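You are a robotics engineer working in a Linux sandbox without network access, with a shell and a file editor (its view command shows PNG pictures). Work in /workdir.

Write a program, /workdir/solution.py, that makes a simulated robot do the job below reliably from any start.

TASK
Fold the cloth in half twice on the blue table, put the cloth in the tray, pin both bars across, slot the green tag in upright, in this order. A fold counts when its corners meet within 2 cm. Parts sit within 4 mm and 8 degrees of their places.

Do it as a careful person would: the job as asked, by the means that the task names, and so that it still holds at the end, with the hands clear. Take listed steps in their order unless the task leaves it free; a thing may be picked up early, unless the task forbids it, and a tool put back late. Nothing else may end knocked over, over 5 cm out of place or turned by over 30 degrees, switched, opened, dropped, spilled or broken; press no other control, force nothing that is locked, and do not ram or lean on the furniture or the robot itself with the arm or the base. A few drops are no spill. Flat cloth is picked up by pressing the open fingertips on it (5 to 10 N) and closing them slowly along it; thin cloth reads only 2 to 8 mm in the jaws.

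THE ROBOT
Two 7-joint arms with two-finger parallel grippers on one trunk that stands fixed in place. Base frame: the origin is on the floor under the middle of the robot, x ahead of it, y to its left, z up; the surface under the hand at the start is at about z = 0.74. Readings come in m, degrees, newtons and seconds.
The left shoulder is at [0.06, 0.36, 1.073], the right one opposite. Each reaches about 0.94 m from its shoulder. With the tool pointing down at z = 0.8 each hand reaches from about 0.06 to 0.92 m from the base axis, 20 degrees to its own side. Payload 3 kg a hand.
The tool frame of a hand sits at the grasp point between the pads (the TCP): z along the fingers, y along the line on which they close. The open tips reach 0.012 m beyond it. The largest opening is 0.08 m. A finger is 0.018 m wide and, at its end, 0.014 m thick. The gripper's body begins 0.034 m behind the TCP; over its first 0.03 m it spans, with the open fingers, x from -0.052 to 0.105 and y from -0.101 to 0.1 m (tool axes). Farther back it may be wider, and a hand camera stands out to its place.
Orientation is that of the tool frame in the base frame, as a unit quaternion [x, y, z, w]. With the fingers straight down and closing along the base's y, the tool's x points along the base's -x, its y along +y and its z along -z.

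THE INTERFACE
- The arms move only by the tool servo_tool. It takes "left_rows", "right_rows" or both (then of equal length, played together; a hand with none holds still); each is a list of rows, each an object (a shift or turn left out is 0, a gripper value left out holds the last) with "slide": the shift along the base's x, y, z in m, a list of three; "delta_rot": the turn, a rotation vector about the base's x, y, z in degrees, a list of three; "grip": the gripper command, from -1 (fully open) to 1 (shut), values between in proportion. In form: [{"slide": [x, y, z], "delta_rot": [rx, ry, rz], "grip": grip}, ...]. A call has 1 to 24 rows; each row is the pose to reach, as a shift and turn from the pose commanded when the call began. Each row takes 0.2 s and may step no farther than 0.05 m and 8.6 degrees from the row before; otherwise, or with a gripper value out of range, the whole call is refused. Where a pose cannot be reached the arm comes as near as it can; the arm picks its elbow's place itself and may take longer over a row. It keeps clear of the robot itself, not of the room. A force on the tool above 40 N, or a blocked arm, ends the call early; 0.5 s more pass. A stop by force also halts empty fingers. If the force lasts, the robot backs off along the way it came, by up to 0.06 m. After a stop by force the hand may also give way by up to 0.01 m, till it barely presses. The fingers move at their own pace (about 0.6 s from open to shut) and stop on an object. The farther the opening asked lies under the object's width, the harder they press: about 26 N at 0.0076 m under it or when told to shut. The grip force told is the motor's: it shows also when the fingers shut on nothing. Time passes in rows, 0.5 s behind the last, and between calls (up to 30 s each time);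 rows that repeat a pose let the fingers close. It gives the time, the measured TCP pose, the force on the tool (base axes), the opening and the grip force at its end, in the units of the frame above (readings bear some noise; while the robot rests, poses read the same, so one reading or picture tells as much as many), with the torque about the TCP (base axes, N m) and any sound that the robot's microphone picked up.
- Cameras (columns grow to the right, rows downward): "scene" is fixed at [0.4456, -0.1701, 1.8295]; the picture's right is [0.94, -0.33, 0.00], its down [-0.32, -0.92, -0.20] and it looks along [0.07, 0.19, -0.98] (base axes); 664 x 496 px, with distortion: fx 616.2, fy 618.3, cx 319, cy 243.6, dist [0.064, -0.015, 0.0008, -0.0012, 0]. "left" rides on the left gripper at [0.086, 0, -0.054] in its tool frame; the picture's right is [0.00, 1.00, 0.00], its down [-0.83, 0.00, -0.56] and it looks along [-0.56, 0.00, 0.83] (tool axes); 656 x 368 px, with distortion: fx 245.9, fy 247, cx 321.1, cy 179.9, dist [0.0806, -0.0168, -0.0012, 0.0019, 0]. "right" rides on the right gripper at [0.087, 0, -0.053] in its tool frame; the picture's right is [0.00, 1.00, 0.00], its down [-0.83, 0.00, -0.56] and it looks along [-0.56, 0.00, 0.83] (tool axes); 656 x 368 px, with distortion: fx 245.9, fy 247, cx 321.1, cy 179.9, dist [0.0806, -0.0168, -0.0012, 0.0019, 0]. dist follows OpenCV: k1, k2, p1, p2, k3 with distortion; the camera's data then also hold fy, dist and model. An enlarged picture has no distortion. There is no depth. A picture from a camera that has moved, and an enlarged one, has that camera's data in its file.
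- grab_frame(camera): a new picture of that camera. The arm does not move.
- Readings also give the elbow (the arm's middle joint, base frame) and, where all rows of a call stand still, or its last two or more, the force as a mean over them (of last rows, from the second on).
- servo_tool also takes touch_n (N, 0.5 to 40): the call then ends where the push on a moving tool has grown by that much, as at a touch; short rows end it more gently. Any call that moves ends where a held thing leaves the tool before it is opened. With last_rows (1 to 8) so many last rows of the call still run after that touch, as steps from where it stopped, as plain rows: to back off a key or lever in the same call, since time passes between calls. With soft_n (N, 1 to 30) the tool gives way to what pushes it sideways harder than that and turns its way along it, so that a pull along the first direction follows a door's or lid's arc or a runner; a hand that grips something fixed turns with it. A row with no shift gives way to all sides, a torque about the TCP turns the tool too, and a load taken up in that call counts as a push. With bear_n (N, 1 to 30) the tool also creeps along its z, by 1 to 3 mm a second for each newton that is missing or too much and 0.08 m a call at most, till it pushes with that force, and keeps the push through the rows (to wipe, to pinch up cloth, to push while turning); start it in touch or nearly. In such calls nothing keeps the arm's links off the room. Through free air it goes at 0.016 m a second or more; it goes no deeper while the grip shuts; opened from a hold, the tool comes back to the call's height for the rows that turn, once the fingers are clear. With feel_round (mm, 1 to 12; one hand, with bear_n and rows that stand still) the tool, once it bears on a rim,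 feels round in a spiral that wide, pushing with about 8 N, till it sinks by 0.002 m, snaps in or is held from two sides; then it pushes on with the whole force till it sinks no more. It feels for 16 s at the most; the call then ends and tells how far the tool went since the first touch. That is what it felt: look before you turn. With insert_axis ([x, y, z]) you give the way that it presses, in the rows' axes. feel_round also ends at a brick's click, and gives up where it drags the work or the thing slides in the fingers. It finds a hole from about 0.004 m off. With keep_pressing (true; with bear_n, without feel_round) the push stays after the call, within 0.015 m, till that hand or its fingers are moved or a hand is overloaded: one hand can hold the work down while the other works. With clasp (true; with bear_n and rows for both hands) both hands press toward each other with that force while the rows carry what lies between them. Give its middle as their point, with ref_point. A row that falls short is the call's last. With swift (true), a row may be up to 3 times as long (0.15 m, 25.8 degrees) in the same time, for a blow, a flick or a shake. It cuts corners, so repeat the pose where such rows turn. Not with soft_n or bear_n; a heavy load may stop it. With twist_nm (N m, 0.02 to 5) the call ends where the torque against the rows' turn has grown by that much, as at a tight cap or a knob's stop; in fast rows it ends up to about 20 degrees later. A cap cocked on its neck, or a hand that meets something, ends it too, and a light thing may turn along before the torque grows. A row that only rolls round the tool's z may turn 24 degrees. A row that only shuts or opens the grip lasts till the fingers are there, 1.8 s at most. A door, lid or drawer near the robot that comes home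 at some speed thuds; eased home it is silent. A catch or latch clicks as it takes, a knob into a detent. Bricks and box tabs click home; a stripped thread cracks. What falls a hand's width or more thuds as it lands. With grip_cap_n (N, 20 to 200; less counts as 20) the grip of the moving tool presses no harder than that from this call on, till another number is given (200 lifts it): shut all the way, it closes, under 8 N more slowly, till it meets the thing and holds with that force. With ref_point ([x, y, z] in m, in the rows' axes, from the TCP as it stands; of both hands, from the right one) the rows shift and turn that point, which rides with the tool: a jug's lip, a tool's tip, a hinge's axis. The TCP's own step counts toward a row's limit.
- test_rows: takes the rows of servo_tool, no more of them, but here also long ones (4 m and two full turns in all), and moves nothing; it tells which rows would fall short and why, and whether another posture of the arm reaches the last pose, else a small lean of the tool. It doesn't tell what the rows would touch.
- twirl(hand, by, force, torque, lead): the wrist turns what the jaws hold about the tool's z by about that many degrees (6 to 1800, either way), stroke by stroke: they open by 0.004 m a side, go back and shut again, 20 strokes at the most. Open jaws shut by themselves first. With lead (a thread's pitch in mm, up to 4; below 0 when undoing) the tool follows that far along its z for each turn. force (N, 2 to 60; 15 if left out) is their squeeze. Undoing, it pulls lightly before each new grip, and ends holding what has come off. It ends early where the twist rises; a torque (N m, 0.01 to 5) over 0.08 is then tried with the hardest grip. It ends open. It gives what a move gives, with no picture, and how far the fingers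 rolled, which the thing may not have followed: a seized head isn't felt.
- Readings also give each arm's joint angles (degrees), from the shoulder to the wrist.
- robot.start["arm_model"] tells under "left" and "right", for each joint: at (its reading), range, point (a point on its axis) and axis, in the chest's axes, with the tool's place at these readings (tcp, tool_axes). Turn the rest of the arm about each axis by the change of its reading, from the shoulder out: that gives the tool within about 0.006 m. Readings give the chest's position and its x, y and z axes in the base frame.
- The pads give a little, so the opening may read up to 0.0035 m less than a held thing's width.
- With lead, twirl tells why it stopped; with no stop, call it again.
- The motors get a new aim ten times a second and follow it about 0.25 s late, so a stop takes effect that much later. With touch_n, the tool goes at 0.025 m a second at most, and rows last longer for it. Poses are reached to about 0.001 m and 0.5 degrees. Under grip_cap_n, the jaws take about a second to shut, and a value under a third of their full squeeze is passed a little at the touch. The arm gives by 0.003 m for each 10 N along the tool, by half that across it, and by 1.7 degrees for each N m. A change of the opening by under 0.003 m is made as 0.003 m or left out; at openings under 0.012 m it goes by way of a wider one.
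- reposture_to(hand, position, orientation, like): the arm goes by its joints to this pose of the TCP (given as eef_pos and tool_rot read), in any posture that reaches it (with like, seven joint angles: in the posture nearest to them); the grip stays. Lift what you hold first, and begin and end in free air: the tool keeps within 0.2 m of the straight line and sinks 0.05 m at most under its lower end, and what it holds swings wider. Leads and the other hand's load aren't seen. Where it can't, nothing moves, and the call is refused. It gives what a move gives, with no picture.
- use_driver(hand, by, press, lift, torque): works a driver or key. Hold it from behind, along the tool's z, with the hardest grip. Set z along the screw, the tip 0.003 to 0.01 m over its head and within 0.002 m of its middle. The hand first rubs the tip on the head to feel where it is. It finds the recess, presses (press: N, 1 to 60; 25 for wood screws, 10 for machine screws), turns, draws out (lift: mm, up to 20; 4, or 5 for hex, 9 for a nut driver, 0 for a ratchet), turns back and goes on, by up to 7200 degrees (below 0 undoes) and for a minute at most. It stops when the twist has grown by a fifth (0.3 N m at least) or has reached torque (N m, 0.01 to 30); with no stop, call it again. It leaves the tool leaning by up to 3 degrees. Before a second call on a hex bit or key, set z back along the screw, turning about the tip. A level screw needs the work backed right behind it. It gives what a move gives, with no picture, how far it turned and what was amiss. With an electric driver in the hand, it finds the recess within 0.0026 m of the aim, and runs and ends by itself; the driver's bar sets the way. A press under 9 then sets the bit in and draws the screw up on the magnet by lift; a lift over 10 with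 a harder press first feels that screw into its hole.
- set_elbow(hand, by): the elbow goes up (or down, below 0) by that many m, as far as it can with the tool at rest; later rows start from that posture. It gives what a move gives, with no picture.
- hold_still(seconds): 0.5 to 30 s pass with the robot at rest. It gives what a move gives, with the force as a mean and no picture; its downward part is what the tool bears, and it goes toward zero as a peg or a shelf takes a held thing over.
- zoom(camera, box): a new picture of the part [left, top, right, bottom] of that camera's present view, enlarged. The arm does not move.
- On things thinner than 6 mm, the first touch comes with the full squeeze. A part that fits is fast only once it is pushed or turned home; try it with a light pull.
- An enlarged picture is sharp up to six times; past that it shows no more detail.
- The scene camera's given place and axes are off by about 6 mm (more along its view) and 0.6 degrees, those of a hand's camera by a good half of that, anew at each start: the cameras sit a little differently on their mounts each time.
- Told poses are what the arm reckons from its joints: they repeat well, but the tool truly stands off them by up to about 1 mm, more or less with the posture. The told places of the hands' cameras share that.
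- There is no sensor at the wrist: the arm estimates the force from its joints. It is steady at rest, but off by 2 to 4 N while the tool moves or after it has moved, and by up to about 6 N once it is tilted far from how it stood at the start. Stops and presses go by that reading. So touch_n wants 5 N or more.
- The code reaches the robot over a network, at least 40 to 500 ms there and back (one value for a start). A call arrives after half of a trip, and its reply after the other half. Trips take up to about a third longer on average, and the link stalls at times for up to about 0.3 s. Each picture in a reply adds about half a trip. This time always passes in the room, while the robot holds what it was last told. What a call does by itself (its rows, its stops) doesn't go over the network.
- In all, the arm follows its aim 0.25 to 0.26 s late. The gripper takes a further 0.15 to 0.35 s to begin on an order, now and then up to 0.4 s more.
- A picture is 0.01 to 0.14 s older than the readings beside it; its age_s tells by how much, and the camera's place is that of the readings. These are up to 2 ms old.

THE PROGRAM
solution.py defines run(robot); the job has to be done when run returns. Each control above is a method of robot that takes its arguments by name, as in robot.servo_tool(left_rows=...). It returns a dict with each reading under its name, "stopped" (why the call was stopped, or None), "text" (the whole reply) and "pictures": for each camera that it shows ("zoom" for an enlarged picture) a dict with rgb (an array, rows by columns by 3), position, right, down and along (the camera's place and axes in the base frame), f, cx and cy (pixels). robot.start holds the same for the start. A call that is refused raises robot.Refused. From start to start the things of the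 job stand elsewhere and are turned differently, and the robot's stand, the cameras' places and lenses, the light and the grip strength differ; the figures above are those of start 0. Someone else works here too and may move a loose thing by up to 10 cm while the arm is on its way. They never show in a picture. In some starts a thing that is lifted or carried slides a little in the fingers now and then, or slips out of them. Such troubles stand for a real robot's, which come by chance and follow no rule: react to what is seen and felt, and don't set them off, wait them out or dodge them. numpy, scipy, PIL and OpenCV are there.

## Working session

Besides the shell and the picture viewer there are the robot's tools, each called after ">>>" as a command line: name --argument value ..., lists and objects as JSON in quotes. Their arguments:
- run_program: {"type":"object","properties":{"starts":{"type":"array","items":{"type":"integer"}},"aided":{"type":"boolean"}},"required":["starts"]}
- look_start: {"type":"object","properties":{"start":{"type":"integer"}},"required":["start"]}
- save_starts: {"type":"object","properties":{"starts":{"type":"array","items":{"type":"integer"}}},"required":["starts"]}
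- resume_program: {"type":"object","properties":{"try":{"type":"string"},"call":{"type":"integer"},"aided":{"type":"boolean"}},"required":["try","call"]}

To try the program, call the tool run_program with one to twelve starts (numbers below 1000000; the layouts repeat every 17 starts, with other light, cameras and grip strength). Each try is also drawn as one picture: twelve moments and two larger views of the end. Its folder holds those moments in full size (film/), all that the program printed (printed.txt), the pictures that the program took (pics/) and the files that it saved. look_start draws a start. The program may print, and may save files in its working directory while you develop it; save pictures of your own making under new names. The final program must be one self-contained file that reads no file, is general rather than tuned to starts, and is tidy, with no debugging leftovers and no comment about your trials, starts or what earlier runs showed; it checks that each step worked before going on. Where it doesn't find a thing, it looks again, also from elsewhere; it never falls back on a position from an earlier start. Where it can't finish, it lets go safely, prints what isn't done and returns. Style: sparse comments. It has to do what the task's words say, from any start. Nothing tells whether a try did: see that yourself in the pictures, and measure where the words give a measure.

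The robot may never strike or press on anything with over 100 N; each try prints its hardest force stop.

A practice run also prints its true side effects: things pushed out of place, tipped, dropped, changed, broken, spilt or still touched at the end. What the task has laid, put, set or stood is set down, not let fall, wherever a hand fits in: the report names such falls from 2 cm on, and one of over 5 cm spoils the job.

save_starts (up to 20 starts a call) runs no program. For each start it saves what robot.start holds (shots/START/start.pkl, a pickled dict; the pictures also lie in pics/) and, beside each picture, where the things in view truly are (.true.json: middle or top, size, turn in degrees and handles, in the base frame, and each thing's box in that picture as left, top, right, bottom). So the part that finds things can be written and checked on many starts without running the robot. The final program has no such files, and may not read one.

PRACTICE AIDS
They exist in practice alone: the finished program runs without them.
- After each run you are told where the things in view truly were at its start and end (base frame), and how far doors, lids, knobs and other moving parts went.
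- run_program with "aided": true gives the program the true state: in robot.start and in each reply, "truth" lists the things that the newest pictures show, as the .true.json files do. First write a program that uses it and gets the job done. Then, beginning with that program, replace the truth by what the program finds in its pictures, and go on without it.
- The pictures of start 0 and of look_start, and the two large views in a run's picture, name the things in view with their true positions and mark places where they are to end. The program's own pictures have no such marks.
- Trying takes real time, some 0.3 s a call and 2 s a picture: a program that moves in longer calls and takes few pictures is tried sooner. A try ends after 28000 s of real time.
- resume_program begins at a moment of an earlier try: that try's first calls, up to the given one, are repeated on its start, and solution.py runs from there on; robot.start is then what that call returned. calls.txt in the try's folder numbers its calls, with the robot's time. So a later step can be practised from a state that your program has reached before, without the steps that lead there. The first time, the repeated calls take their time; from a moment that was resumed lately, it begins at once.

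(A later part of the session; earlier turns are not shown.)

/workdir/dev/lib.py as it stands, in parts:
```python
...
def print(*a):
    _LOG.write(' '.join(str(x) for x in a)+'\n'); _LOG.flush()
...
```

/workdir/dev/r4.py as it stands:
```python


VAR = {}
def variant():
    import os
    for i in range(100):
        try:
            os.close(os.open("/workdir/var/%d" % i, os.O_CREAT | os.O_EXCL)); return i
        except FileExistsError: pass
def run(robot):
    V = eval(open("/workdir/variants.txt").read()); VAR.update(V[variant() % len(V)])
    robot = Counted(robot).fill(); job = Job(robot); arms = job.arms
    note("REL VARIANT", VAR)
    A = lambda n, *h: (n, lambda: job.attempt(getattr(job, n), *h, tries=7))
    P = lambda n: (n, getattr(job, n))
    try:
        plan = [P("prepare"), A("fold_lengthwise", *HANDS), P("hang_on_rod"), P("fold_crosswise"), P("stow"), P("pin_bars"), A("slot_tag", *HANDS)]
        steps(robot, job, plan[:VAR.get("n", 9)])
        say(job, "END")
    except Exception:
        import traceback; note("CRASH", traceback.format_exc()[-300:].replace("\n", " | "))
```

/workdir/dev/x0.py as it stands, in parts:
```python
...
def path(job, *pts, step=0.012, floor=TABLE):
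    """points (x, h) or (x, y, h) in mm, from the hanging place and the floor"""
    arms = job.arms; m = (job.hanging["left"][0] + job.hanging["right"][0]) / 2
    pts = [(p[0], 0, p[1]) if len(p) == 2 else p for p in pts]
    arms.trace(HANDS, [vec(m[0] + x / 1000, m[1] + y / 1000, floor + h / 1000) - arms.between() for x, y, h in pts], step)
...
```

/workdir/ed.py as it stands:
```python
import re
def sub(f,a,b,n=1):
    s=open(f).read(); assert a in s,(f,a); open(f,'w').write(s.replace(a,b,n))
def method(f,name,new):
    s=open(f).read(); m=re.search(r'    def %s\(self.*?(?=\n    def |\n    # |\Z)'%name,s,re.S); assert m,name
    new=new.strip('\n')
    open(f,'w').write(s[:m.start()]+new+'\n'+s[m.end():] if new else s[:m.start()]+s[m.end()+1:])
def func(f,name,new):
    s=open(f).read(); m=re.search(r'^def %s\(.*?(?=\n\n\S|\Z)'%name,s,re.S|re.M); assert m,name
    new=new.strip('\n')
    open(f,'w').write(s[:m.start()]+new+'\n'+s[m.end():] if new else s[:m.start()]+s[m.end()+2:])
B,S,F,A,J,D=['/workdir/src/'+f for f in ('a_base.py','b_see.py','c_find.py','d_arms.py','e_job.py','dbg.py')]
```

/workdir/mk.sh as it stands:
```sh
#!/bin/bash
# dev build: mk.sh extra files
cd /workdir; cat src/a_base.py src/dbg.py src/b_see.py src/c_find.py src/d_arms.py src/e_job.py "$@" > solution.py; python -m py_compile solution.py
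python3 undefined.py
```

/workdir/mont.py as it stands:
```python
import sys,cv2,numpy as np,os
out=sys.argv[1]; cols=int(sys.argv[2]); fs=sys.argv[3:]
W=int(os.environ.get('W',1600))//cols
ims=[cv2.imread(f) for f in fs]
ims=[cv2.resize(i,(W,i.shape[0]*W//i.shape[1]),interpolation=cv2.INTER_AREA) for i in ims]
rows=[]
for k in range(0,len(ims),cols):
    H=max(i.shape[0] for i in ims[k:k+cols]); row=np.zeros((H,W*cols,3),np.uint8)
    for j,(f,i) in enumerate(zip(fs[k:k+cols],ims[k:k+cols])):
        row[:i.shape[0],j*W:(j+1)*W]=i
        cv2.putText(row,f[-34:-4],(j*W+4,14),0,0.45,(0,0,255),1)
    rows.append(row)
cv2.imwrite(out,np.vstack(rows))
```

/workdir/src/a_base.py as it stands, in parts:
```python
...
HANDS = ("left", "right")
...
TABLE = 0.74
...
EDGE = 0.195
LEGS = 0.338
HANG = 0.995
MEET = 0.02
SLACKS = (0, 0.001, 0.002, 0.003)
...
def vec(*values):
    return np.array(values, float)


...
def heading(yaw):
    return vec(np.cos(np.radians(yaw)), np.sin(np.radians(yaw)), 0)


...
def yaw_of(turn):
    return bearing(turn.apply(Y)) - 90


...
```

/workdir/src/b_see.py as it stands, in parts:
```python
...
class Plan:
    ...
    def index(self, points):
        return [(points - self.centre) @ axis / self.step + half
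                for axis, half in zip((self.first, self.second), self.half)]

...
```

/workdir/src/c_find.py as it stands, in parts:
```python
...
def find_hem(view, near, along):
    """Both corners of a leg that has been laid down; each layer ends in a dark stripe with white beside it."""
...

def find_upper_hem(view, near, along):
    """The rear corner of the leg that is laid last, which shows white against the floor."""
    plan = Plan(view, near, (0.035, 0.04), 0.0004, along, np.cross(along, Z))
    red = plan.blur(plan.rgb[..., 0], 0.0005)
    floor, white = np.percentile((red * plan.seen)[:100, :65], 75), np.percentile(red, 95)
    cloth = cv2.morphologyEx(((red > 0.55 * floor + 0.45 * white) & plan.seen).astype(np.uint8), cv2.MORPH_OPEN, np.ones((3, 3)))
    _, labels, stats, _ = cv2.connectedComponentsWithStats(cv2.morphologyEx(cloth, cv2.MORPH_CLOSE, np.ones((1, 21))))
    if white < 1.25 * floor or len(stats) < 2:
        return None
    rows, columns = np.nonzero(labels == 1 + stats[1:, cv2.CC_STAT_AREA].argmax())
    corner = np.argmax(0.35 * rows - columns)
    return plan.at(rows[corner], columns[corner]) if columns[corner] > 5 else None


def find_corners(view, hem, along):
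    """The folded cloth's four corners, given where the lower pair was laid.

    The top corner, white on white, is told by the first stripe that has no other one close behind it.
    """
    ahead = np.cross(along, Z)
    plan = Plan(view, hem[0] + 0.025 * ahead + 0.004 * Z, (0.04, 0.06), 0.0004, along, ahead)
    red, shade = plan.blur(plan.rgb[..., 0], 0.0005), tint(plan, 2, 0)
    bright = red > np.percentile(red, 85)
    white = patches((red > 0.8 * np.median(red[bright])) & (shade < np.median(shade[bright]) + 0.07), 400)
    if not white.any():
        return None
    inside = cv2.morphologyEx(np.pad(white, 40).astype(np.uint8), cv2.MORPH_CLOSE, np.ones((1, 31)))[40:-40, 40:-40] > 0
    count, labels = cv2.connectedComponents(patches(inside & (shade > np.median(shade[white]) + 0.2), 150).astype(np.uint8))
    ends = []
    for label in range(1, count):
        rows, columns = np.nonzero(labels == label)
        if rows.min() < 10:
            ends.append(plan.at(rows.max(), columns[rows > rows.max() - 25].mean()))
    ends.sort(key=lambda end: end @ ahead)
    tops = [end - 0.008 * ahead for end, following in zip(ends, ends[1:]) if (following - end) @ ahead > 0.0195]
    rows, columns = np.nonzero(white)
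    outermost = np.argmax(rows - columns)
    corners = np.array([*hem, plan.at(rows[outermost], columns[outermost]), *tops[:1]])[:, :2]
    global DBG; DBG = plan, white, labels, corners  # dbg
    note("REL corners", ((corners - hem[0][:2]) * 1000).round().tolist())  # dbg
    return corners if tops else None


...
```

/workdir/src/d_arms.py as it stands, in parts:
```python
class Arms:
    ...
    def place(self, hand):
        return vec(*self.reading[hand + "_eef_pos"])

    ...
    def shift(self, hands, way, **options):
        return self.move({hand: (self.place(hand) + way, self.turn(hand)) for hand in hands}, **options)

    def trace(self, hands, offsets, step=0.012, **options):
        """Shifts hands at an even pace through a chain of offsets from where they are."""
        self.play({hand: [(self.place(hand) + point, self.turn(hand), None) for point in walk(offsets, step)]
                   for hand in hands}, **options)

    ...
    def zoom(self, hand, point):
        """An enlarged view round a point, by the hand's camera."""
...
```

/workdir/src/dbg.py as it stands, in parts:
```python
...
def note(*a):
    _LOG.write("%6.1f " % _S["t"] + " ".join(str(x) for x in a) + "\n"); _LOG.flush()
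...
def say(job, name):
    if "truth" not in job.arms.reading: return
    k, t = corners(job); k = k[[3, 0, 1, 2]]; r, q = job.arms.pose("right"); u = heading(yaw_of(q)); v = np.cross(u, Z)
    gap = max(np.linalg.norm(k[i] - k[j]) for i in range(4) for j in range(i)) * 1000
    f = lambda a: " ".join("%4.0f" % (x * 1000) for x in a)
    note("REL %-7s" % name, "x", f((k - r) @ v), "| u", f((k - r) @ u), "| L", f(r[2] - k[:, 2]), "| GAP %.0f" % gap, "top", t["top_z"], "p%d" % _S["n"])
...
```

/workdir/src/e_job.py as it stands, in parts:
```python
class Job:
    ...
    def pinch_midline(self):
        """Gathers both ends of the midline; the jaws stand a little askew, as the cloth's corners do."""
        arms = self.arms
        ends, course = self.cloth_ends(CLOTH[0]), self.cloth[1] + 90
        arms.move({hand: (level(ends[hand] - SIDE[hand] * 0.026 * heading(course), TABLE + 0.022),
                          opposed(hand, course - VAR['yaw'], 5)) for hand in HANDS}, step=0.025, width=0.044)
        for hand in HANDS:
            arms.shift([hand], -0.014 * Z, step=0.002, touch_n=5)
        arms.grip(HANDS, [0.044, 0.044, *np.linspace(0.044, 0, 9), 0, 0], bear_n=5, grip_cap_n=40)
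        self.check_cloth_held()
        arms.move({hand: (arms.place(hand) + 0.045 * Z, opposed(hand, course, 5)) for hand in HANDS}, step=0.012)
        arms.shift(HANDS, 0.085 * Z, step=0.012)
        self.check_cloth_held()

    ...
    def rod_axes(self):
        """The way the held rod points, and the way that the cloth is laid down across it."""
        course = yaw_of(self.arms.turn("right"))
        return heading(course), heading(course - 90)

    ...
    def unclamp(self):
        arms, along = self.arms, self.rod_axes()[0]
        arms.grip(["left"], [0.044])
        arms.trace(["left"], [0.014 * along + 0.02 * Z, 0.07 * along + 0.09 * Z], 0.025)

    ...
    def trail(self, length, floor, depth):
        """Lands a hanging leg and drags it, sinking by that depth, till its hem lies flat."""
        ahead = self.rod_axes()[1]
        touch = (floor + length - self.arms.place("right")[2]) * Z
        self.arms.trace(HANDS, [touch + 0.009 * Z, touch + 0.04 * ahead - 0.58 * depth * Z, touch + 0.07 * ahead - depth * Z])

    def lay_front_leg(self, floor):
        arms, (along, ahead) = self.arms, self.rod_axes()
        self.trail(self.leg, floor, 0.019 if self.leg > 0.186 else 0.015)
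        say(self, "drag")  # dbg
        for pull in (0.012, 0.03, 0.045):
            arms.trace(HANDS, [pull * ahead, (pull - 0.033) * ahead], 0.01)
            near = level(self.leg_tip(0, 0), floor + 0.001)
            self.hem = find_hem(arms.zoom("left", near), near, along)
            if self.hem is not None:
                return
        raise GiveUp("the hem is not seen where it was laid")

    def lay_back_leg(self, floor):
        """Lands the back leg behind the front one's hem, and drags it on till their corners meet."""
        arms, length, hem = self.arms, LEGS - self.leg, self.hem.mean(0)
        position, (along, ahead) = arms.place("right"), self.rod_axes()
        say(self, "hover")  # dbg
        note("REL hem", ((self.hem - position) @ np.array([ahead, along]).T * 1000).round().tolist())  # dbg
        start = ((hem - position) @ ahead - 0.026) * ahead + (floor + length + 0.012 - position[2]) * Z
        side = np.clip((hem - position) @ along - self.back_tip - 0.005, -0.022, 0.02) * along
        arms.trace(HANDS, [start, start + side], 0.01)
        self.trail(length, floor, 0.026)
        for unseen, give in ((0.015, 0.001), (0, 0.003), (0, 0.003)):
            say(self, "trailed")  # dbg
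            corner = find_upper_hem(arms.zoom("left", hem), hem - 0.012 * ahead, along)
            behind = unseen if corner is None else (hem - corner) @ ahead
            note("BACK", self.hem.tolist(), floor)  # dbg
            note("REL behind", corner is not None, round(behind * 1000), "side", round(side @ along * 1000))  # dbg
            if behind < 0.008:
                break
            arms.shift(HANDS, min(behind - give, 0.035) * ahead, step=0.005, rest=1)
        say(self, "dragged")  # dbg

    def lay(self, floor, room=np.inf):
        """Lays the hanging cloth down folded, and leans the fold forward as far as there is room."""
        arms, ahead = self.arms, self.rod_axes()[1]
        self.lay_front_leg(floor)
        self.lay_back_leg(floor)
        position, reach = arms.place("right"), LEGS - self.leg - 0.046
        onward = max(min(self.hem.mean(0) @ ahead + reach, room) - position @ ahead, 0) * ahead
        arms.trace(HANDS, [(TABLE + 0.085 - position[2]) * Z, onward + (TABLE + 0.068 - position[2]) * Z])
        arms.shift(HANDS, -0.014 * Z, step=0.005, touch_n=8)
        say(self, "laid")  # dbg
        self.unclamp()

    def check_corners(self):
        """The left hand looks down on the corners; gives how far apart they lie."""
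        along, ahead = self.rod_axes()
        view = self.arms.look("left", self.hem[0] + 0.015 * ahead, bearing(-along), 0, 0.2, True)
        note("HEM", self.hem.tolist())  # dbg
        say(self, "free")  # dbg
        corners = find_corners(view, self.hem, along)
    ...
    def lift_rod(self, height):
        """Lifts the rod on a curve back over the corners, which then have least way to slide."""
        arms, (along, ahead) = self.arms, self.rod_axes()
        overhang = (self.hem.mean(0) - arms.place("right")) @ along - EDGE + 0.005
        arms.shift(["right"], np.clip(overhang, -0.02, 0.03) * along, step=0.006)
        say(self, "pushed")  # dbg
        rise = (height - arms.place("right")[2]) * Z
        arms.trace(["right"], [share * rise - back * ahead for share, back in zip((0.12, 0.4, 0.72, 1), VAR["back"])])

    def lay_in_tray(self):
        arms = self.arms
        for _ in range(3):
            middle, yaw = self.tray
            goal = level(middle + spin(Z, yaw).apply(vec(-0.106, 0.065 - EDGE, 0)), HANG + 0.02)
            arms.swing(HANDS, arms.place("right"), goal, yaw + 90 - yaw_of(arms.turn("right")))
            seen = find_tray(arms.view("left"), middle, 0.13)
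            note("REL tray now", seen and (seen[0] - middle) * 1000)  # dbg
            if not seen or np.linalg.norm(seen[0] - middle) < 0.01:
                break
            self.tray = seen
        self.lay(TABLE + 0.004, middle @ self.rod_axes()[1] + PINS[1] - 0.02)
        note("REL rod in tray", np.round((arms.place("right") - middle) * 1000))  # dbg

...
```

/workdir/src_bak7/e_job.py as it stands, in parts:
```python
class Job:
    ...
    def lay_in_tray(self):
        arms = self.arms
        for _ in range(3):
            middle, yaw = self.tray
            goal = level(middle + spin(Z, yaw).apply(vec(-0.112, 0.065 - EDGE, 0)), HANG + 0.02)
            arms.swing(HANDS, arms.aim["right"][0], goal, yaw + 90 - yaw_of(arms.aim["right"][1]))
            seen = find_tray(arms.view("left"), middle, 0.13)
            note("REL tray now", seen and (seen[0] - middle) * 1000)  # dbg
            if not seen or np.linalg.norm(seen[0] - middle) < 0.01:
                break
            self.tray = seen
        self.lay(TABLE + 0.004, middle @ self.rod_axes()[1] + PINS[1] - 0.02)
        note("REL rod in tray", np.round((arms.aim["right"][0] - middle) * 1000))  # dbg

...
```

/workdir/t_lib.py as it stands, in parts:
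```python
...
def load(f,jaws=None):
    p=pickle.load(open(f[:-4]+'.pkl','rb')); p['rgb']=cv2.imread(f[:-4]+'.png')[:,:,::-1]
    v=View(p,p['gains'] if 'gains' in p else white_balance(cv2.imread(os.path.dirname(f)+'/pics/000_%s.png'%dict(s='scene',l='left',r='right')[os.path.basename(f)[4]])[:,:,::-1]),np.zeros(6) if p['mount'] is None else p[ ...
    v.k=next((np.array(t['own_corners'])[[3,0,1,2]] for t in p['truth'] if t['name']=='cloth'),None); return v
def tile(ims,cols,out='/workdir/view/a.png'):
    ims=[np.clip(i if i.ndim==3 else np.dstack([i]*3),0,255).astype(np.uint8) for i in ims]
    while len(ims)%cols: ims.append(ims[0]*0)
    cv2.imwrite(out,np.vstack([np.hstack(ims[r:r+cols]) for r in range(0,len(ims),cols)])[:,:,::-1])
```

```bash
cd /workdir; cat t_gap.py | head -60; cat t_lib.py; W=1500 python3 mont.py view/b.png 4 runs/114_start37/029_lz.png runs/114_start38/027_lz.png runs/114_start41/026_lz.png runs/114_start25/026_lz.png runs/114_start19/038_lz.png runs/114_start25/036_lz.png runs/114_start38/038_lz.png runs/114_start37/038_lz.png runs/114_start37/049_lz.png runs/114_start40/047_lz.png runs/114_start34/036_lz.png runs/114_start45/038_lz.png
```

```text
exec(open('t_lib.py').read())
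import re
ims=[]
for d in sorted(sum([glob.glob('runs/%s*'%a) for a in sys.argv[1:]],[])):
  hem=None
  for l in open(d+'/log.txt'):
    m=re.search(r'HEM (.*)',l)
    if m: hem=np.array(eval(m[1]))
    m=re.search(r'REL (TABLE|free) .* p(\d+)',l)
    if not m: continue
    f='%s/%03d_lz.png'%(d,int(m[2]))
    if not os.path.exists(f): continue
    v=load(f); r,q=v.p['poses']['right']; along=heading(yaw_of(q)); ahead=np.cross(along,Z); k=v.k
    h=hem if hem is not None else level(k[3]+((k[2]-k[3])@ahead/2)*ahead,k[3][2])
    g=corner_gap(v,h,along); plan,white,labels,c=DBG
    im=plan.rgb.copy(); im[labels>0]*=(0.3,0.3,1.5); im[white&~cv2.erode(white.astype(np.uint8),np.ones((3,3))).astype(bool)]=(255,255,0); im=np.ascontiguousarray(np.clip(im,0,255).astype(np.uint8))
    for p in k: a,b=plan.index(p); cv2.circle(im,(int(b),int(a)),3,(0,255,0),-1)
    for p in c: a,b=plan.index(vec(*p,0)); cv2.circle(im,(int(b),int(a)),5,(255,0,0),1)
    t=np.linalg.norm(k[:,None]-k,axis=2).max()
    ims.append(im[::-1]); print(f[5:],'est %.0f true %.0f'%(g*1000,t*1000), 'top err',((c[-1]-k[0][:2])*1000).round(),'hem err',(np.array([(h-(k[2]+k[3])/2)@ahead,(h-k[3])@along])*1000).round())
tile(ims,5)
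import os,pickle,sys,glob
src="".join(open('/workdir/src/'+f).read() for f in ('a_base.py','b_see.py','c_find.py'))
def note(*a): pass
exec(src)
np.set_printoptions(precision=1,suppress=True,linewidth=200)
def load(f,jaws=None):
    p=pickle.load(open(f[:-4]+'.pkl','rb')); p['rgb']=cv2.imread(f[:-4]+'.png')[:,:,::-1]
    v=View(p,p['gains'] if 'gains' in p else white_balance(cv2.imread(os.path.dirname(f)+'/pics/000_%s.png'%dict(s='scene',l='left',r='right')[os.path.basename(f)[4]])[:,:,::-1]),np.zeros(6) if p['mount'] is None else p['mount'],np.inf if jaws is None else jaws); v.p=p
    v.k=next((np.array(t['own_corners'])[[3,0,1,2]] for t in p['truth'] if t['name']=='cloth'),None); return v
def tile(ims,cols,out='/workdir/view/a.png'):
    ims=[np.clip(i if i.ndim==3 else np.dstack([i]*3),0,255).astype(np.uint8) for i in ims]
    while len(ims)%cols: ims.append(ims[0]*0)
    cv2.imwrite(out,np.vstack([np.hstack(ims[r:r+cols]) for r in range(0,len(ims),cols)])[:,:,::-1])
```

View /workdir/view/b.png

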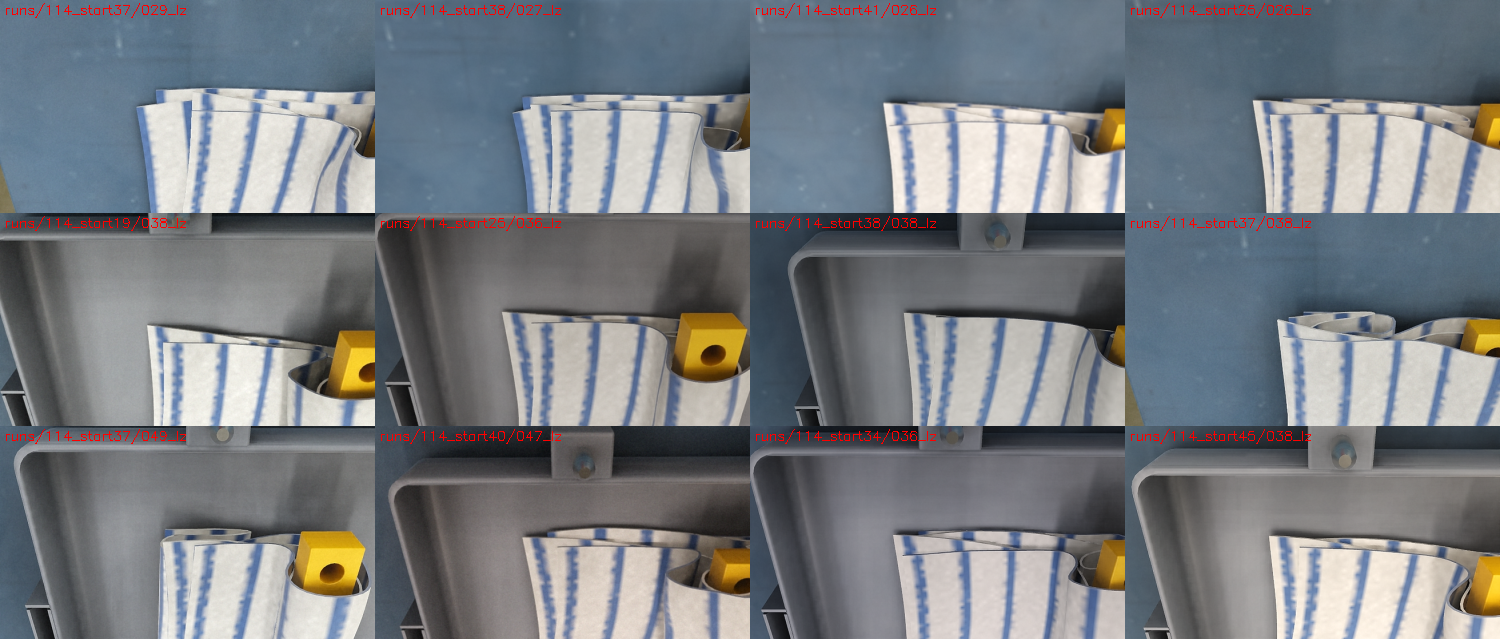

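```bash
cd /workdir; cat > t_gap.py <<'E'
exec(open('t_lib.py').read())
import re
ims=[]
for d in sorted(sum([glob.glob('runs/%s*'%a) for a in sys.argv[1:]],[])):
  hem=None;last=None
  for l in open(d+'/log.txt'):
    m=re.search(r'HEM (.*)',l)
    if m: hem=np.array(eval(m[1]))
    m=re.search(r'REL (TABLE|free) .* p(\d+)',l)
    if not m: continue
    f='%s/%03d_lz.png'%(d,int(m[2]))
    if not os.path.exists(f): continue
    v=load(f); r,q=v.p['poses']['right']; along=heading(yaw_of(q)); ahead=np.cross(along,Z); k=v.k
    if k is None: continue
    if last is not None and np.allclose(last,hem): continue
    last=hem
    find_corners(v,hem,along); plan,white,labels,c=DBG
    im=plan.rgb.copy(); im[labels>0]*=(0.3,0.3,1.5); im[white&~cv2.erode(white.astype(np.uint8),np.ones((3,3))).astype(bool)]=(255,255,0); im=np.ascontiguousarray(np.clip(im,0,255).astype(np.uint8))
    for p in k: a,b=plan.index(p); cv2.circle(im,(int(b),int(a)),3,(0,255,0),-1)
    for p in c: a,b=plan.index(vec(*p,0)); cv2.circle(im,(int(b),int(a)),5,(255,0,0),1)
    t=np.linalg.norm(k[:,None]-k,axis=2).max(); g=np.linalg.norm(c[:,None]-c,axis=2).max()
    e=lambda a,b:'(%3.0f,%3.0f)'%tuple(np.array([ahead[:2],along[:2]])@(a[:2]-b[:2])*1000)
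    ims.append(im[::-1]); print(f[5:],'est %.0f true %.0f'%(g*1000,t*1000), 'FO',e(c[0],k[3]),'FI',e(c[1],k[2]),'outer-BI',e(c[2],k[1]),'BO',e(c[-1],k[0]))
tile(ims[:20],5)
E
python3 t_gap.py 114 113 105
```

```text
105_start116/026_lz.png est 17 true 18 FO ( -1, -0) FI ( -1,  1) outer-BI (  1, -1) BO ( -0, -1)
105_start116/036_lz.png est 13 true 14 FO ( -1, -1) FI ( -2, -0) outer-BI ( -0, -2) BO ( -0, -1)
105_start117/028_lz.png est 28 true 26 FO (  3,  6) FI (  4,  6) outer-BI ( -5,  7) BO (  4,  9)
105_start117/037_lz.png est 19 true 25 FO (  7, -0) FI (  6,  4) outer-BI ( 10, 11) BO ( -0, -0)
105_start117/047_lz.png est 9 true 24 FO ( -1,  0) FI ( -1,  0) outer-BI ( 10, 14) BO ( -9, -0)
105_start117/057_lz.png est 20 true 26 FO ( -0,  1) FI (  2, -2) outer-BI (  9, 16) BO (-21,-16)
105_start118/026_lz.png est 14 true 14 FO ( -1, -1) FI ( -0, -1) outer-BI (  0, -1) BO ( -0, -1)
105_start118/036_lz.png est 19 true 22 FO ( -2, -0) FI ( -2,  1) outer-BI (  1,  1) BO (  0,  1)
105_start118/045_lz.png est 21 true 21 FO ( -1,  0) FI ( -3,  0) outer-BI ( -1, -4) BO ( -2, -9)
105_start119/028_lz.png est 11 true 14 FO ( -3,  1) FI ( -4,  1) outer-BI (  1,  0) BO ( -0,  0)
105_start119/039_lz.png est 12 true 14 FO ( -6, -2) FI ( -3, -8) outer-BI (  0,  0) BO ( -0, -1)
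105_start121/026_lz.png est 15 true 18 FO (  5,  0) FI (  5,  2) outer-BI (  2, -1) BO (  1, -1)
105_start121/037_lz.png est 25 true 27 FO ( -0,  0) FI ( -0,  1) outer-BI ( -4,  1) BO (  0, -3)
105_start121/047_lz.png est 20 true 22 FO (  0,  1) FI ( -1,  2) outer-BI (  1,  1) BO (  1, -1)
105_start121/056_lz.png est 40 true 26 FO ( -1, -0) FI ( -7, -8) outer-BI (  1,  9) BO (  1, -3)
105_start121/066_lz.png est 5 true 33 FO (  0, -0) FI (  4, 30) outer-BI (  1,  1) BO (  2, -0)
105_start122/028_lz.png est 19 true 33 FO ( -6, 14) FI ( -4, 20) outer-BI (  2,  2) BO (  1,  2)
105_start122/036_lz.png est 15 true 18 FO ( -3,  2) FI ( -5,  4) outer-BI (  2,  2) BO (  0, -1)
105_start122/046_lz.png est 15 true 17 FO (  5,  2) FI (-10, -1) outer-BI (  1,  2) BO (  1, -1)
105_start123/026_lz.png est 16 true 17 FO ( -3, -0) FI ( -3,  0) outer-BI (  1,  0) BO (  0, -2)
105_start123/036_lz.png est 20 true 22 FO ( -2,  4) FI ( -3,  6) outer-BI (  1,  1) BO (  0, -0)
105_start123/046_lz.png est 5 true 35 FO (  1, -0) FI (  6, 29) outer-BI (  2,  1) BO (  0,  0)
113_start37/027_lz.png est 15 true 15 FO ( -0, -1) FI ( -0, -1) outer-BI (  2, -1) BO (  1, -2)
113_start37/037_lz.png est 18 true 18 FO (  1, -1) FI (  1, -1) outer-BI (  1, -1) BO (  1, -2)
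113_start38/026_lz.png est 11 true 13 FO ( -1,  3) FI ( -2,  4) outer-BI (  2,  1) BO (  1,  0)
113_start38/036_lz.png est 19 true 19 FO ( -9,  2) FI ( -4,-15) outer-BI (  2,  1) BO (  0, -1)
113_start38/046_lz.png est 15 true 14 FO ( -6,  2) FI ( -3,  3) outer-BI (  1,  1) BO (  1, -1)
113_start41/025_lz.png est 11 true 15 FO ( -4, -0) FI ( -5,  1) outer-BI ( -1, -0) BO ( -2, -2)
113_start41/035_lz.png est 21 true 20 FO (-12,  5) FI ( -4,  5) outer-BI (  0, -1) BO ( -1, -2)
113_start41/044_lz.png est 16 true 17 FO ( -5,  9) FI ( -5,  4) outer-BI ( -0, -1) BO ( -1, -3)
114_start19/027_lz.png est 12 true 12 FO ( -2,  1) FI ( -4,  2) outer-BI (  1, -0) BO ( -0, -1)
114_start19/038_lz.png est 14 true 21 FO (-13,  8) FI ( -7, -4) outer-BI (  0,  2) BO ( -0, -1)
114_start25/026_lz.png est 11 true 15 FO ( -3, -1) FI ( -5, -0) outer-BI (  1, -1) BO ( -0, -1)
114_start25/036_lz.png est 15 true 19 FO ( -6,  7) FI ( -4,  3) outer-BI (  0, -0) BO (  1, -1)
114_start34/026_lz.png est 16 true 17 FO ( -3,  1) FI ( -5,  1) outer-BI (  0, -1) BO (  1, -1)
114_start34/036_lz.png est 12 true 14 FO ( -5, -1) FI ( -3, -1) outer-BI (  1, -2) BO ( -0, -2)
114_start37/029_lz.png est 27 true 31 FO (  4, -9) FI (  3, -7) outer-BI (-23,-10) BO (  1, -3)
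114_start37/038_lz.png est 6 true 19 FO ( -8, -3) FI ( -0, -1) outer-BI (  0, -6) BO ( -3, -0)
114_start37/049_lz.png est 19 true 22 FO ( -8,  4) FI ( -0, -0) outer-BI ( -0, -9) BO (  1, -7)
114_start38/027_lz.png est 16 true 20 FO (  7, -4) FI (  5, -3) outer-BI (  2,  4) BO (  0, -0)
114_start38/038_lz.png est 16 true 23 FO (-12, 14) FI ( -1,  8) outer-BI (  1,  1) BO (  1, -0)
114_start40/033_lz.png est 12 true 13 FO ( -9, -3) FI ( -4, -0) outer-BI (  1, -1) BO ( -0, -2)
114_start40/047_lz.png est 19 true 19 FO ( -8, -2) FI ( -6, -2) outer-BI (  1, -1) BO (  1, -2)
114_start41/026_lz.png est 9 true 15 FO ( -4, -1) FI ( -7,  0) outer-BI ( -0, -2) BO ( -4, 10)
114_start41/035_lz.png est 13 true 14 FO ( -6, -0) FI ( -4, -0) outer-BI ( -1, -0) BO ( -2, -1)
114_start45/026_lz.png est 11 true 16 FO ( -1, -2) FI ( -3, -0) outer-BI (  1, -2) BO ( -3, 10)
114_start45/038_lz.png est 16 true 16 FO ( -7,  2) FI ( -2, -2) outer-BI (  1, -3) BO (  0, -4)
```

```bash
cd /workdir; cp -r src src_bak10; cat > /tmp/e.py <<'E'
from ed import *
sub(J,"course - VAR['yaw']","course - 12")
sub(J,'''arms.trace(["right"], [share * rise - back * ahead for share, back in zip((0.12, 0.4, 0.72, 1), VAR["back"])])''','''arms.trace(["right"], [share * rise - back * ahead for share, back in ((0.12, 0), (0.4, 0.05), (0.72, 0.11), (1, 0.13))])''')
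sub(J,'''            self.hem = find_hem(arms.zoom("left", near), near, along)
            if self.hem is not None:
                return
''','''            hem = find_hem(arms.zoom("left", near), near, along)
            if hem is not None:
                self.hem = hem + HEM_CREEP * ahead
                return
''')
method(J,"lay_back_leg",'''    def lay_back_leg(self, floor):
        """Lands the back leg behind the front one's hem, and trails it nearly up to there."""
        arms, length, hem = self.arms, LEGS - self.leg, self.hem.mean(0)
        position, (along, ahead) = arms.place("right"), self.rod_axes()
        say(self, "hover")  # dbg
        start = ((hem - position) @ ahead - 0.023) * ahead + (floor + length + 0.012 - position[2]) * Z
        side = np.clip((hem - position) @ along - self.back_tip - 0.003, -0.022, 0.02) * along
        note("REL hem", ((self.hem - position) @ np.array([ahead, along]).T * 1000).round().tolist(), "side", round(side @ along * 1000))  # dbg
        arms.trace(HANDS, [start, start + side], 0.01)
        self.trail(length, floor, 0.026)
        say(self, "trailed")  # dbg
''')
method(J,"lay",'''    def lay(self, floor, room=np.inf):
        """Lays the hanging cloth down folded; leaning the fold forward draws the upper hem onto the lower one.

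        Where the rod has no room to go that far, it draws the hem from higher up and comes back.
        """
        arms, ahead = self.arms, self.rod_axes()[1]
        self.lay_front_leg(floor)
        self.lay_back_leg(floor)
        position = arms.place("right")
        taut = self.hem.mean(0) @ ahead + LEGS - self.leg - 0.044 + floor - TABLE
        short = max(taut - room, 0)
        stations = [(position @ ahead, 0.085), (taut - 0.017 + 0.2 * short, 0.085), (taut - short, 0.068)]
        arms.trace(HANDS, [max(x - position @ ahead, 0) * ahead + (TABLE + z - position[2]) * Z for x, z in stations])
        note("REL short", round(short * 1000))  # dbg
        arms.shift(HANDS, -0.014 * Z, step=0.005, touch_n=8)
        say(self, "laid")  # dbg
        self.unclamp()
''')
sub(J,"vec(-0.106, 0.065 - EDGE, 0)","vec(-0.112, 0.065 - EDGE, 0)")
sub(B,"LEGS = 0.338\n","LEGS = 0.338\nHEM_CREEP = 0.004\n")
import re
s=open('src/c_find.py').read()
a=s.index("def find_upper_hem"); b=s.index("def find_corners")
open('src/c_find.py','w').write(s[:a]+s[b:])
E
PYTHONPATH=. python3 /tmp/e.py; echo "[dict(n=5)]" > variants.txt; rm -f var/*; ./mk.sh dev/r4.py; cat pv.py
```

```text
undefined: {}
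unknown attrs: set()
import sys,glob,re,numpy as np
# pv.py prefix... : pair vectors at every REL state
for pre in sys.argv[1:]:
  for d in sorted(glob.glob('runs/%s*'%pre)):
    out=[]
    for l in open(d+'/log.txt'):
        if 'VARIANT' in l: out.append(l.split('VARIANT')[1].strip())
        if re.search('REL +(dragged|left|draped) L',l): out.append('[%s]'%' '.join('%s,%s'%tuple(x.replace('.','').split()[:2]) for x in re.findall(r'[LR] \[([^\]]*)\]',l)))
        if 'REL sag' in l and abs(float(l.split()[-1]))>4: out.append('s'+l.split()[-1])
        if 'MISHAP' in l or 'CRASH' in l: out.append('!'+l[7:60].strip())
        m=re.search(r'REL (\w+) +x(.*)\| u(.*)\| L(.*)\| GAP (\d+)',l)
        if m:
            x,u,h=[np.array(g.split(),int) for g in m.groups()[1:4]]
            if m[1] in ('C','turned','lifted'): out.append('| %s %d/%d b(%d,%d) f(%d,%d)'%(m[1][0],h[2],h[1],h[1]-h[0],u[1]-u[0],h[2]-h[3],u[2]-u[3]))
            if m[1]=='free': out.append('> b(%d,%d) f(%d,%d) o(%d,%d) G%s'%(x[0]-x[1],u[1]-u[0],x[3]-x[2],u[2]-u[3],(x[0]+x[1]-x[2]-x[3])/2,(u[0]+u[1]-u[2]-u[3])/2,m[5]))
    print(d[5:9]+d[14:],' '.join(out))
```

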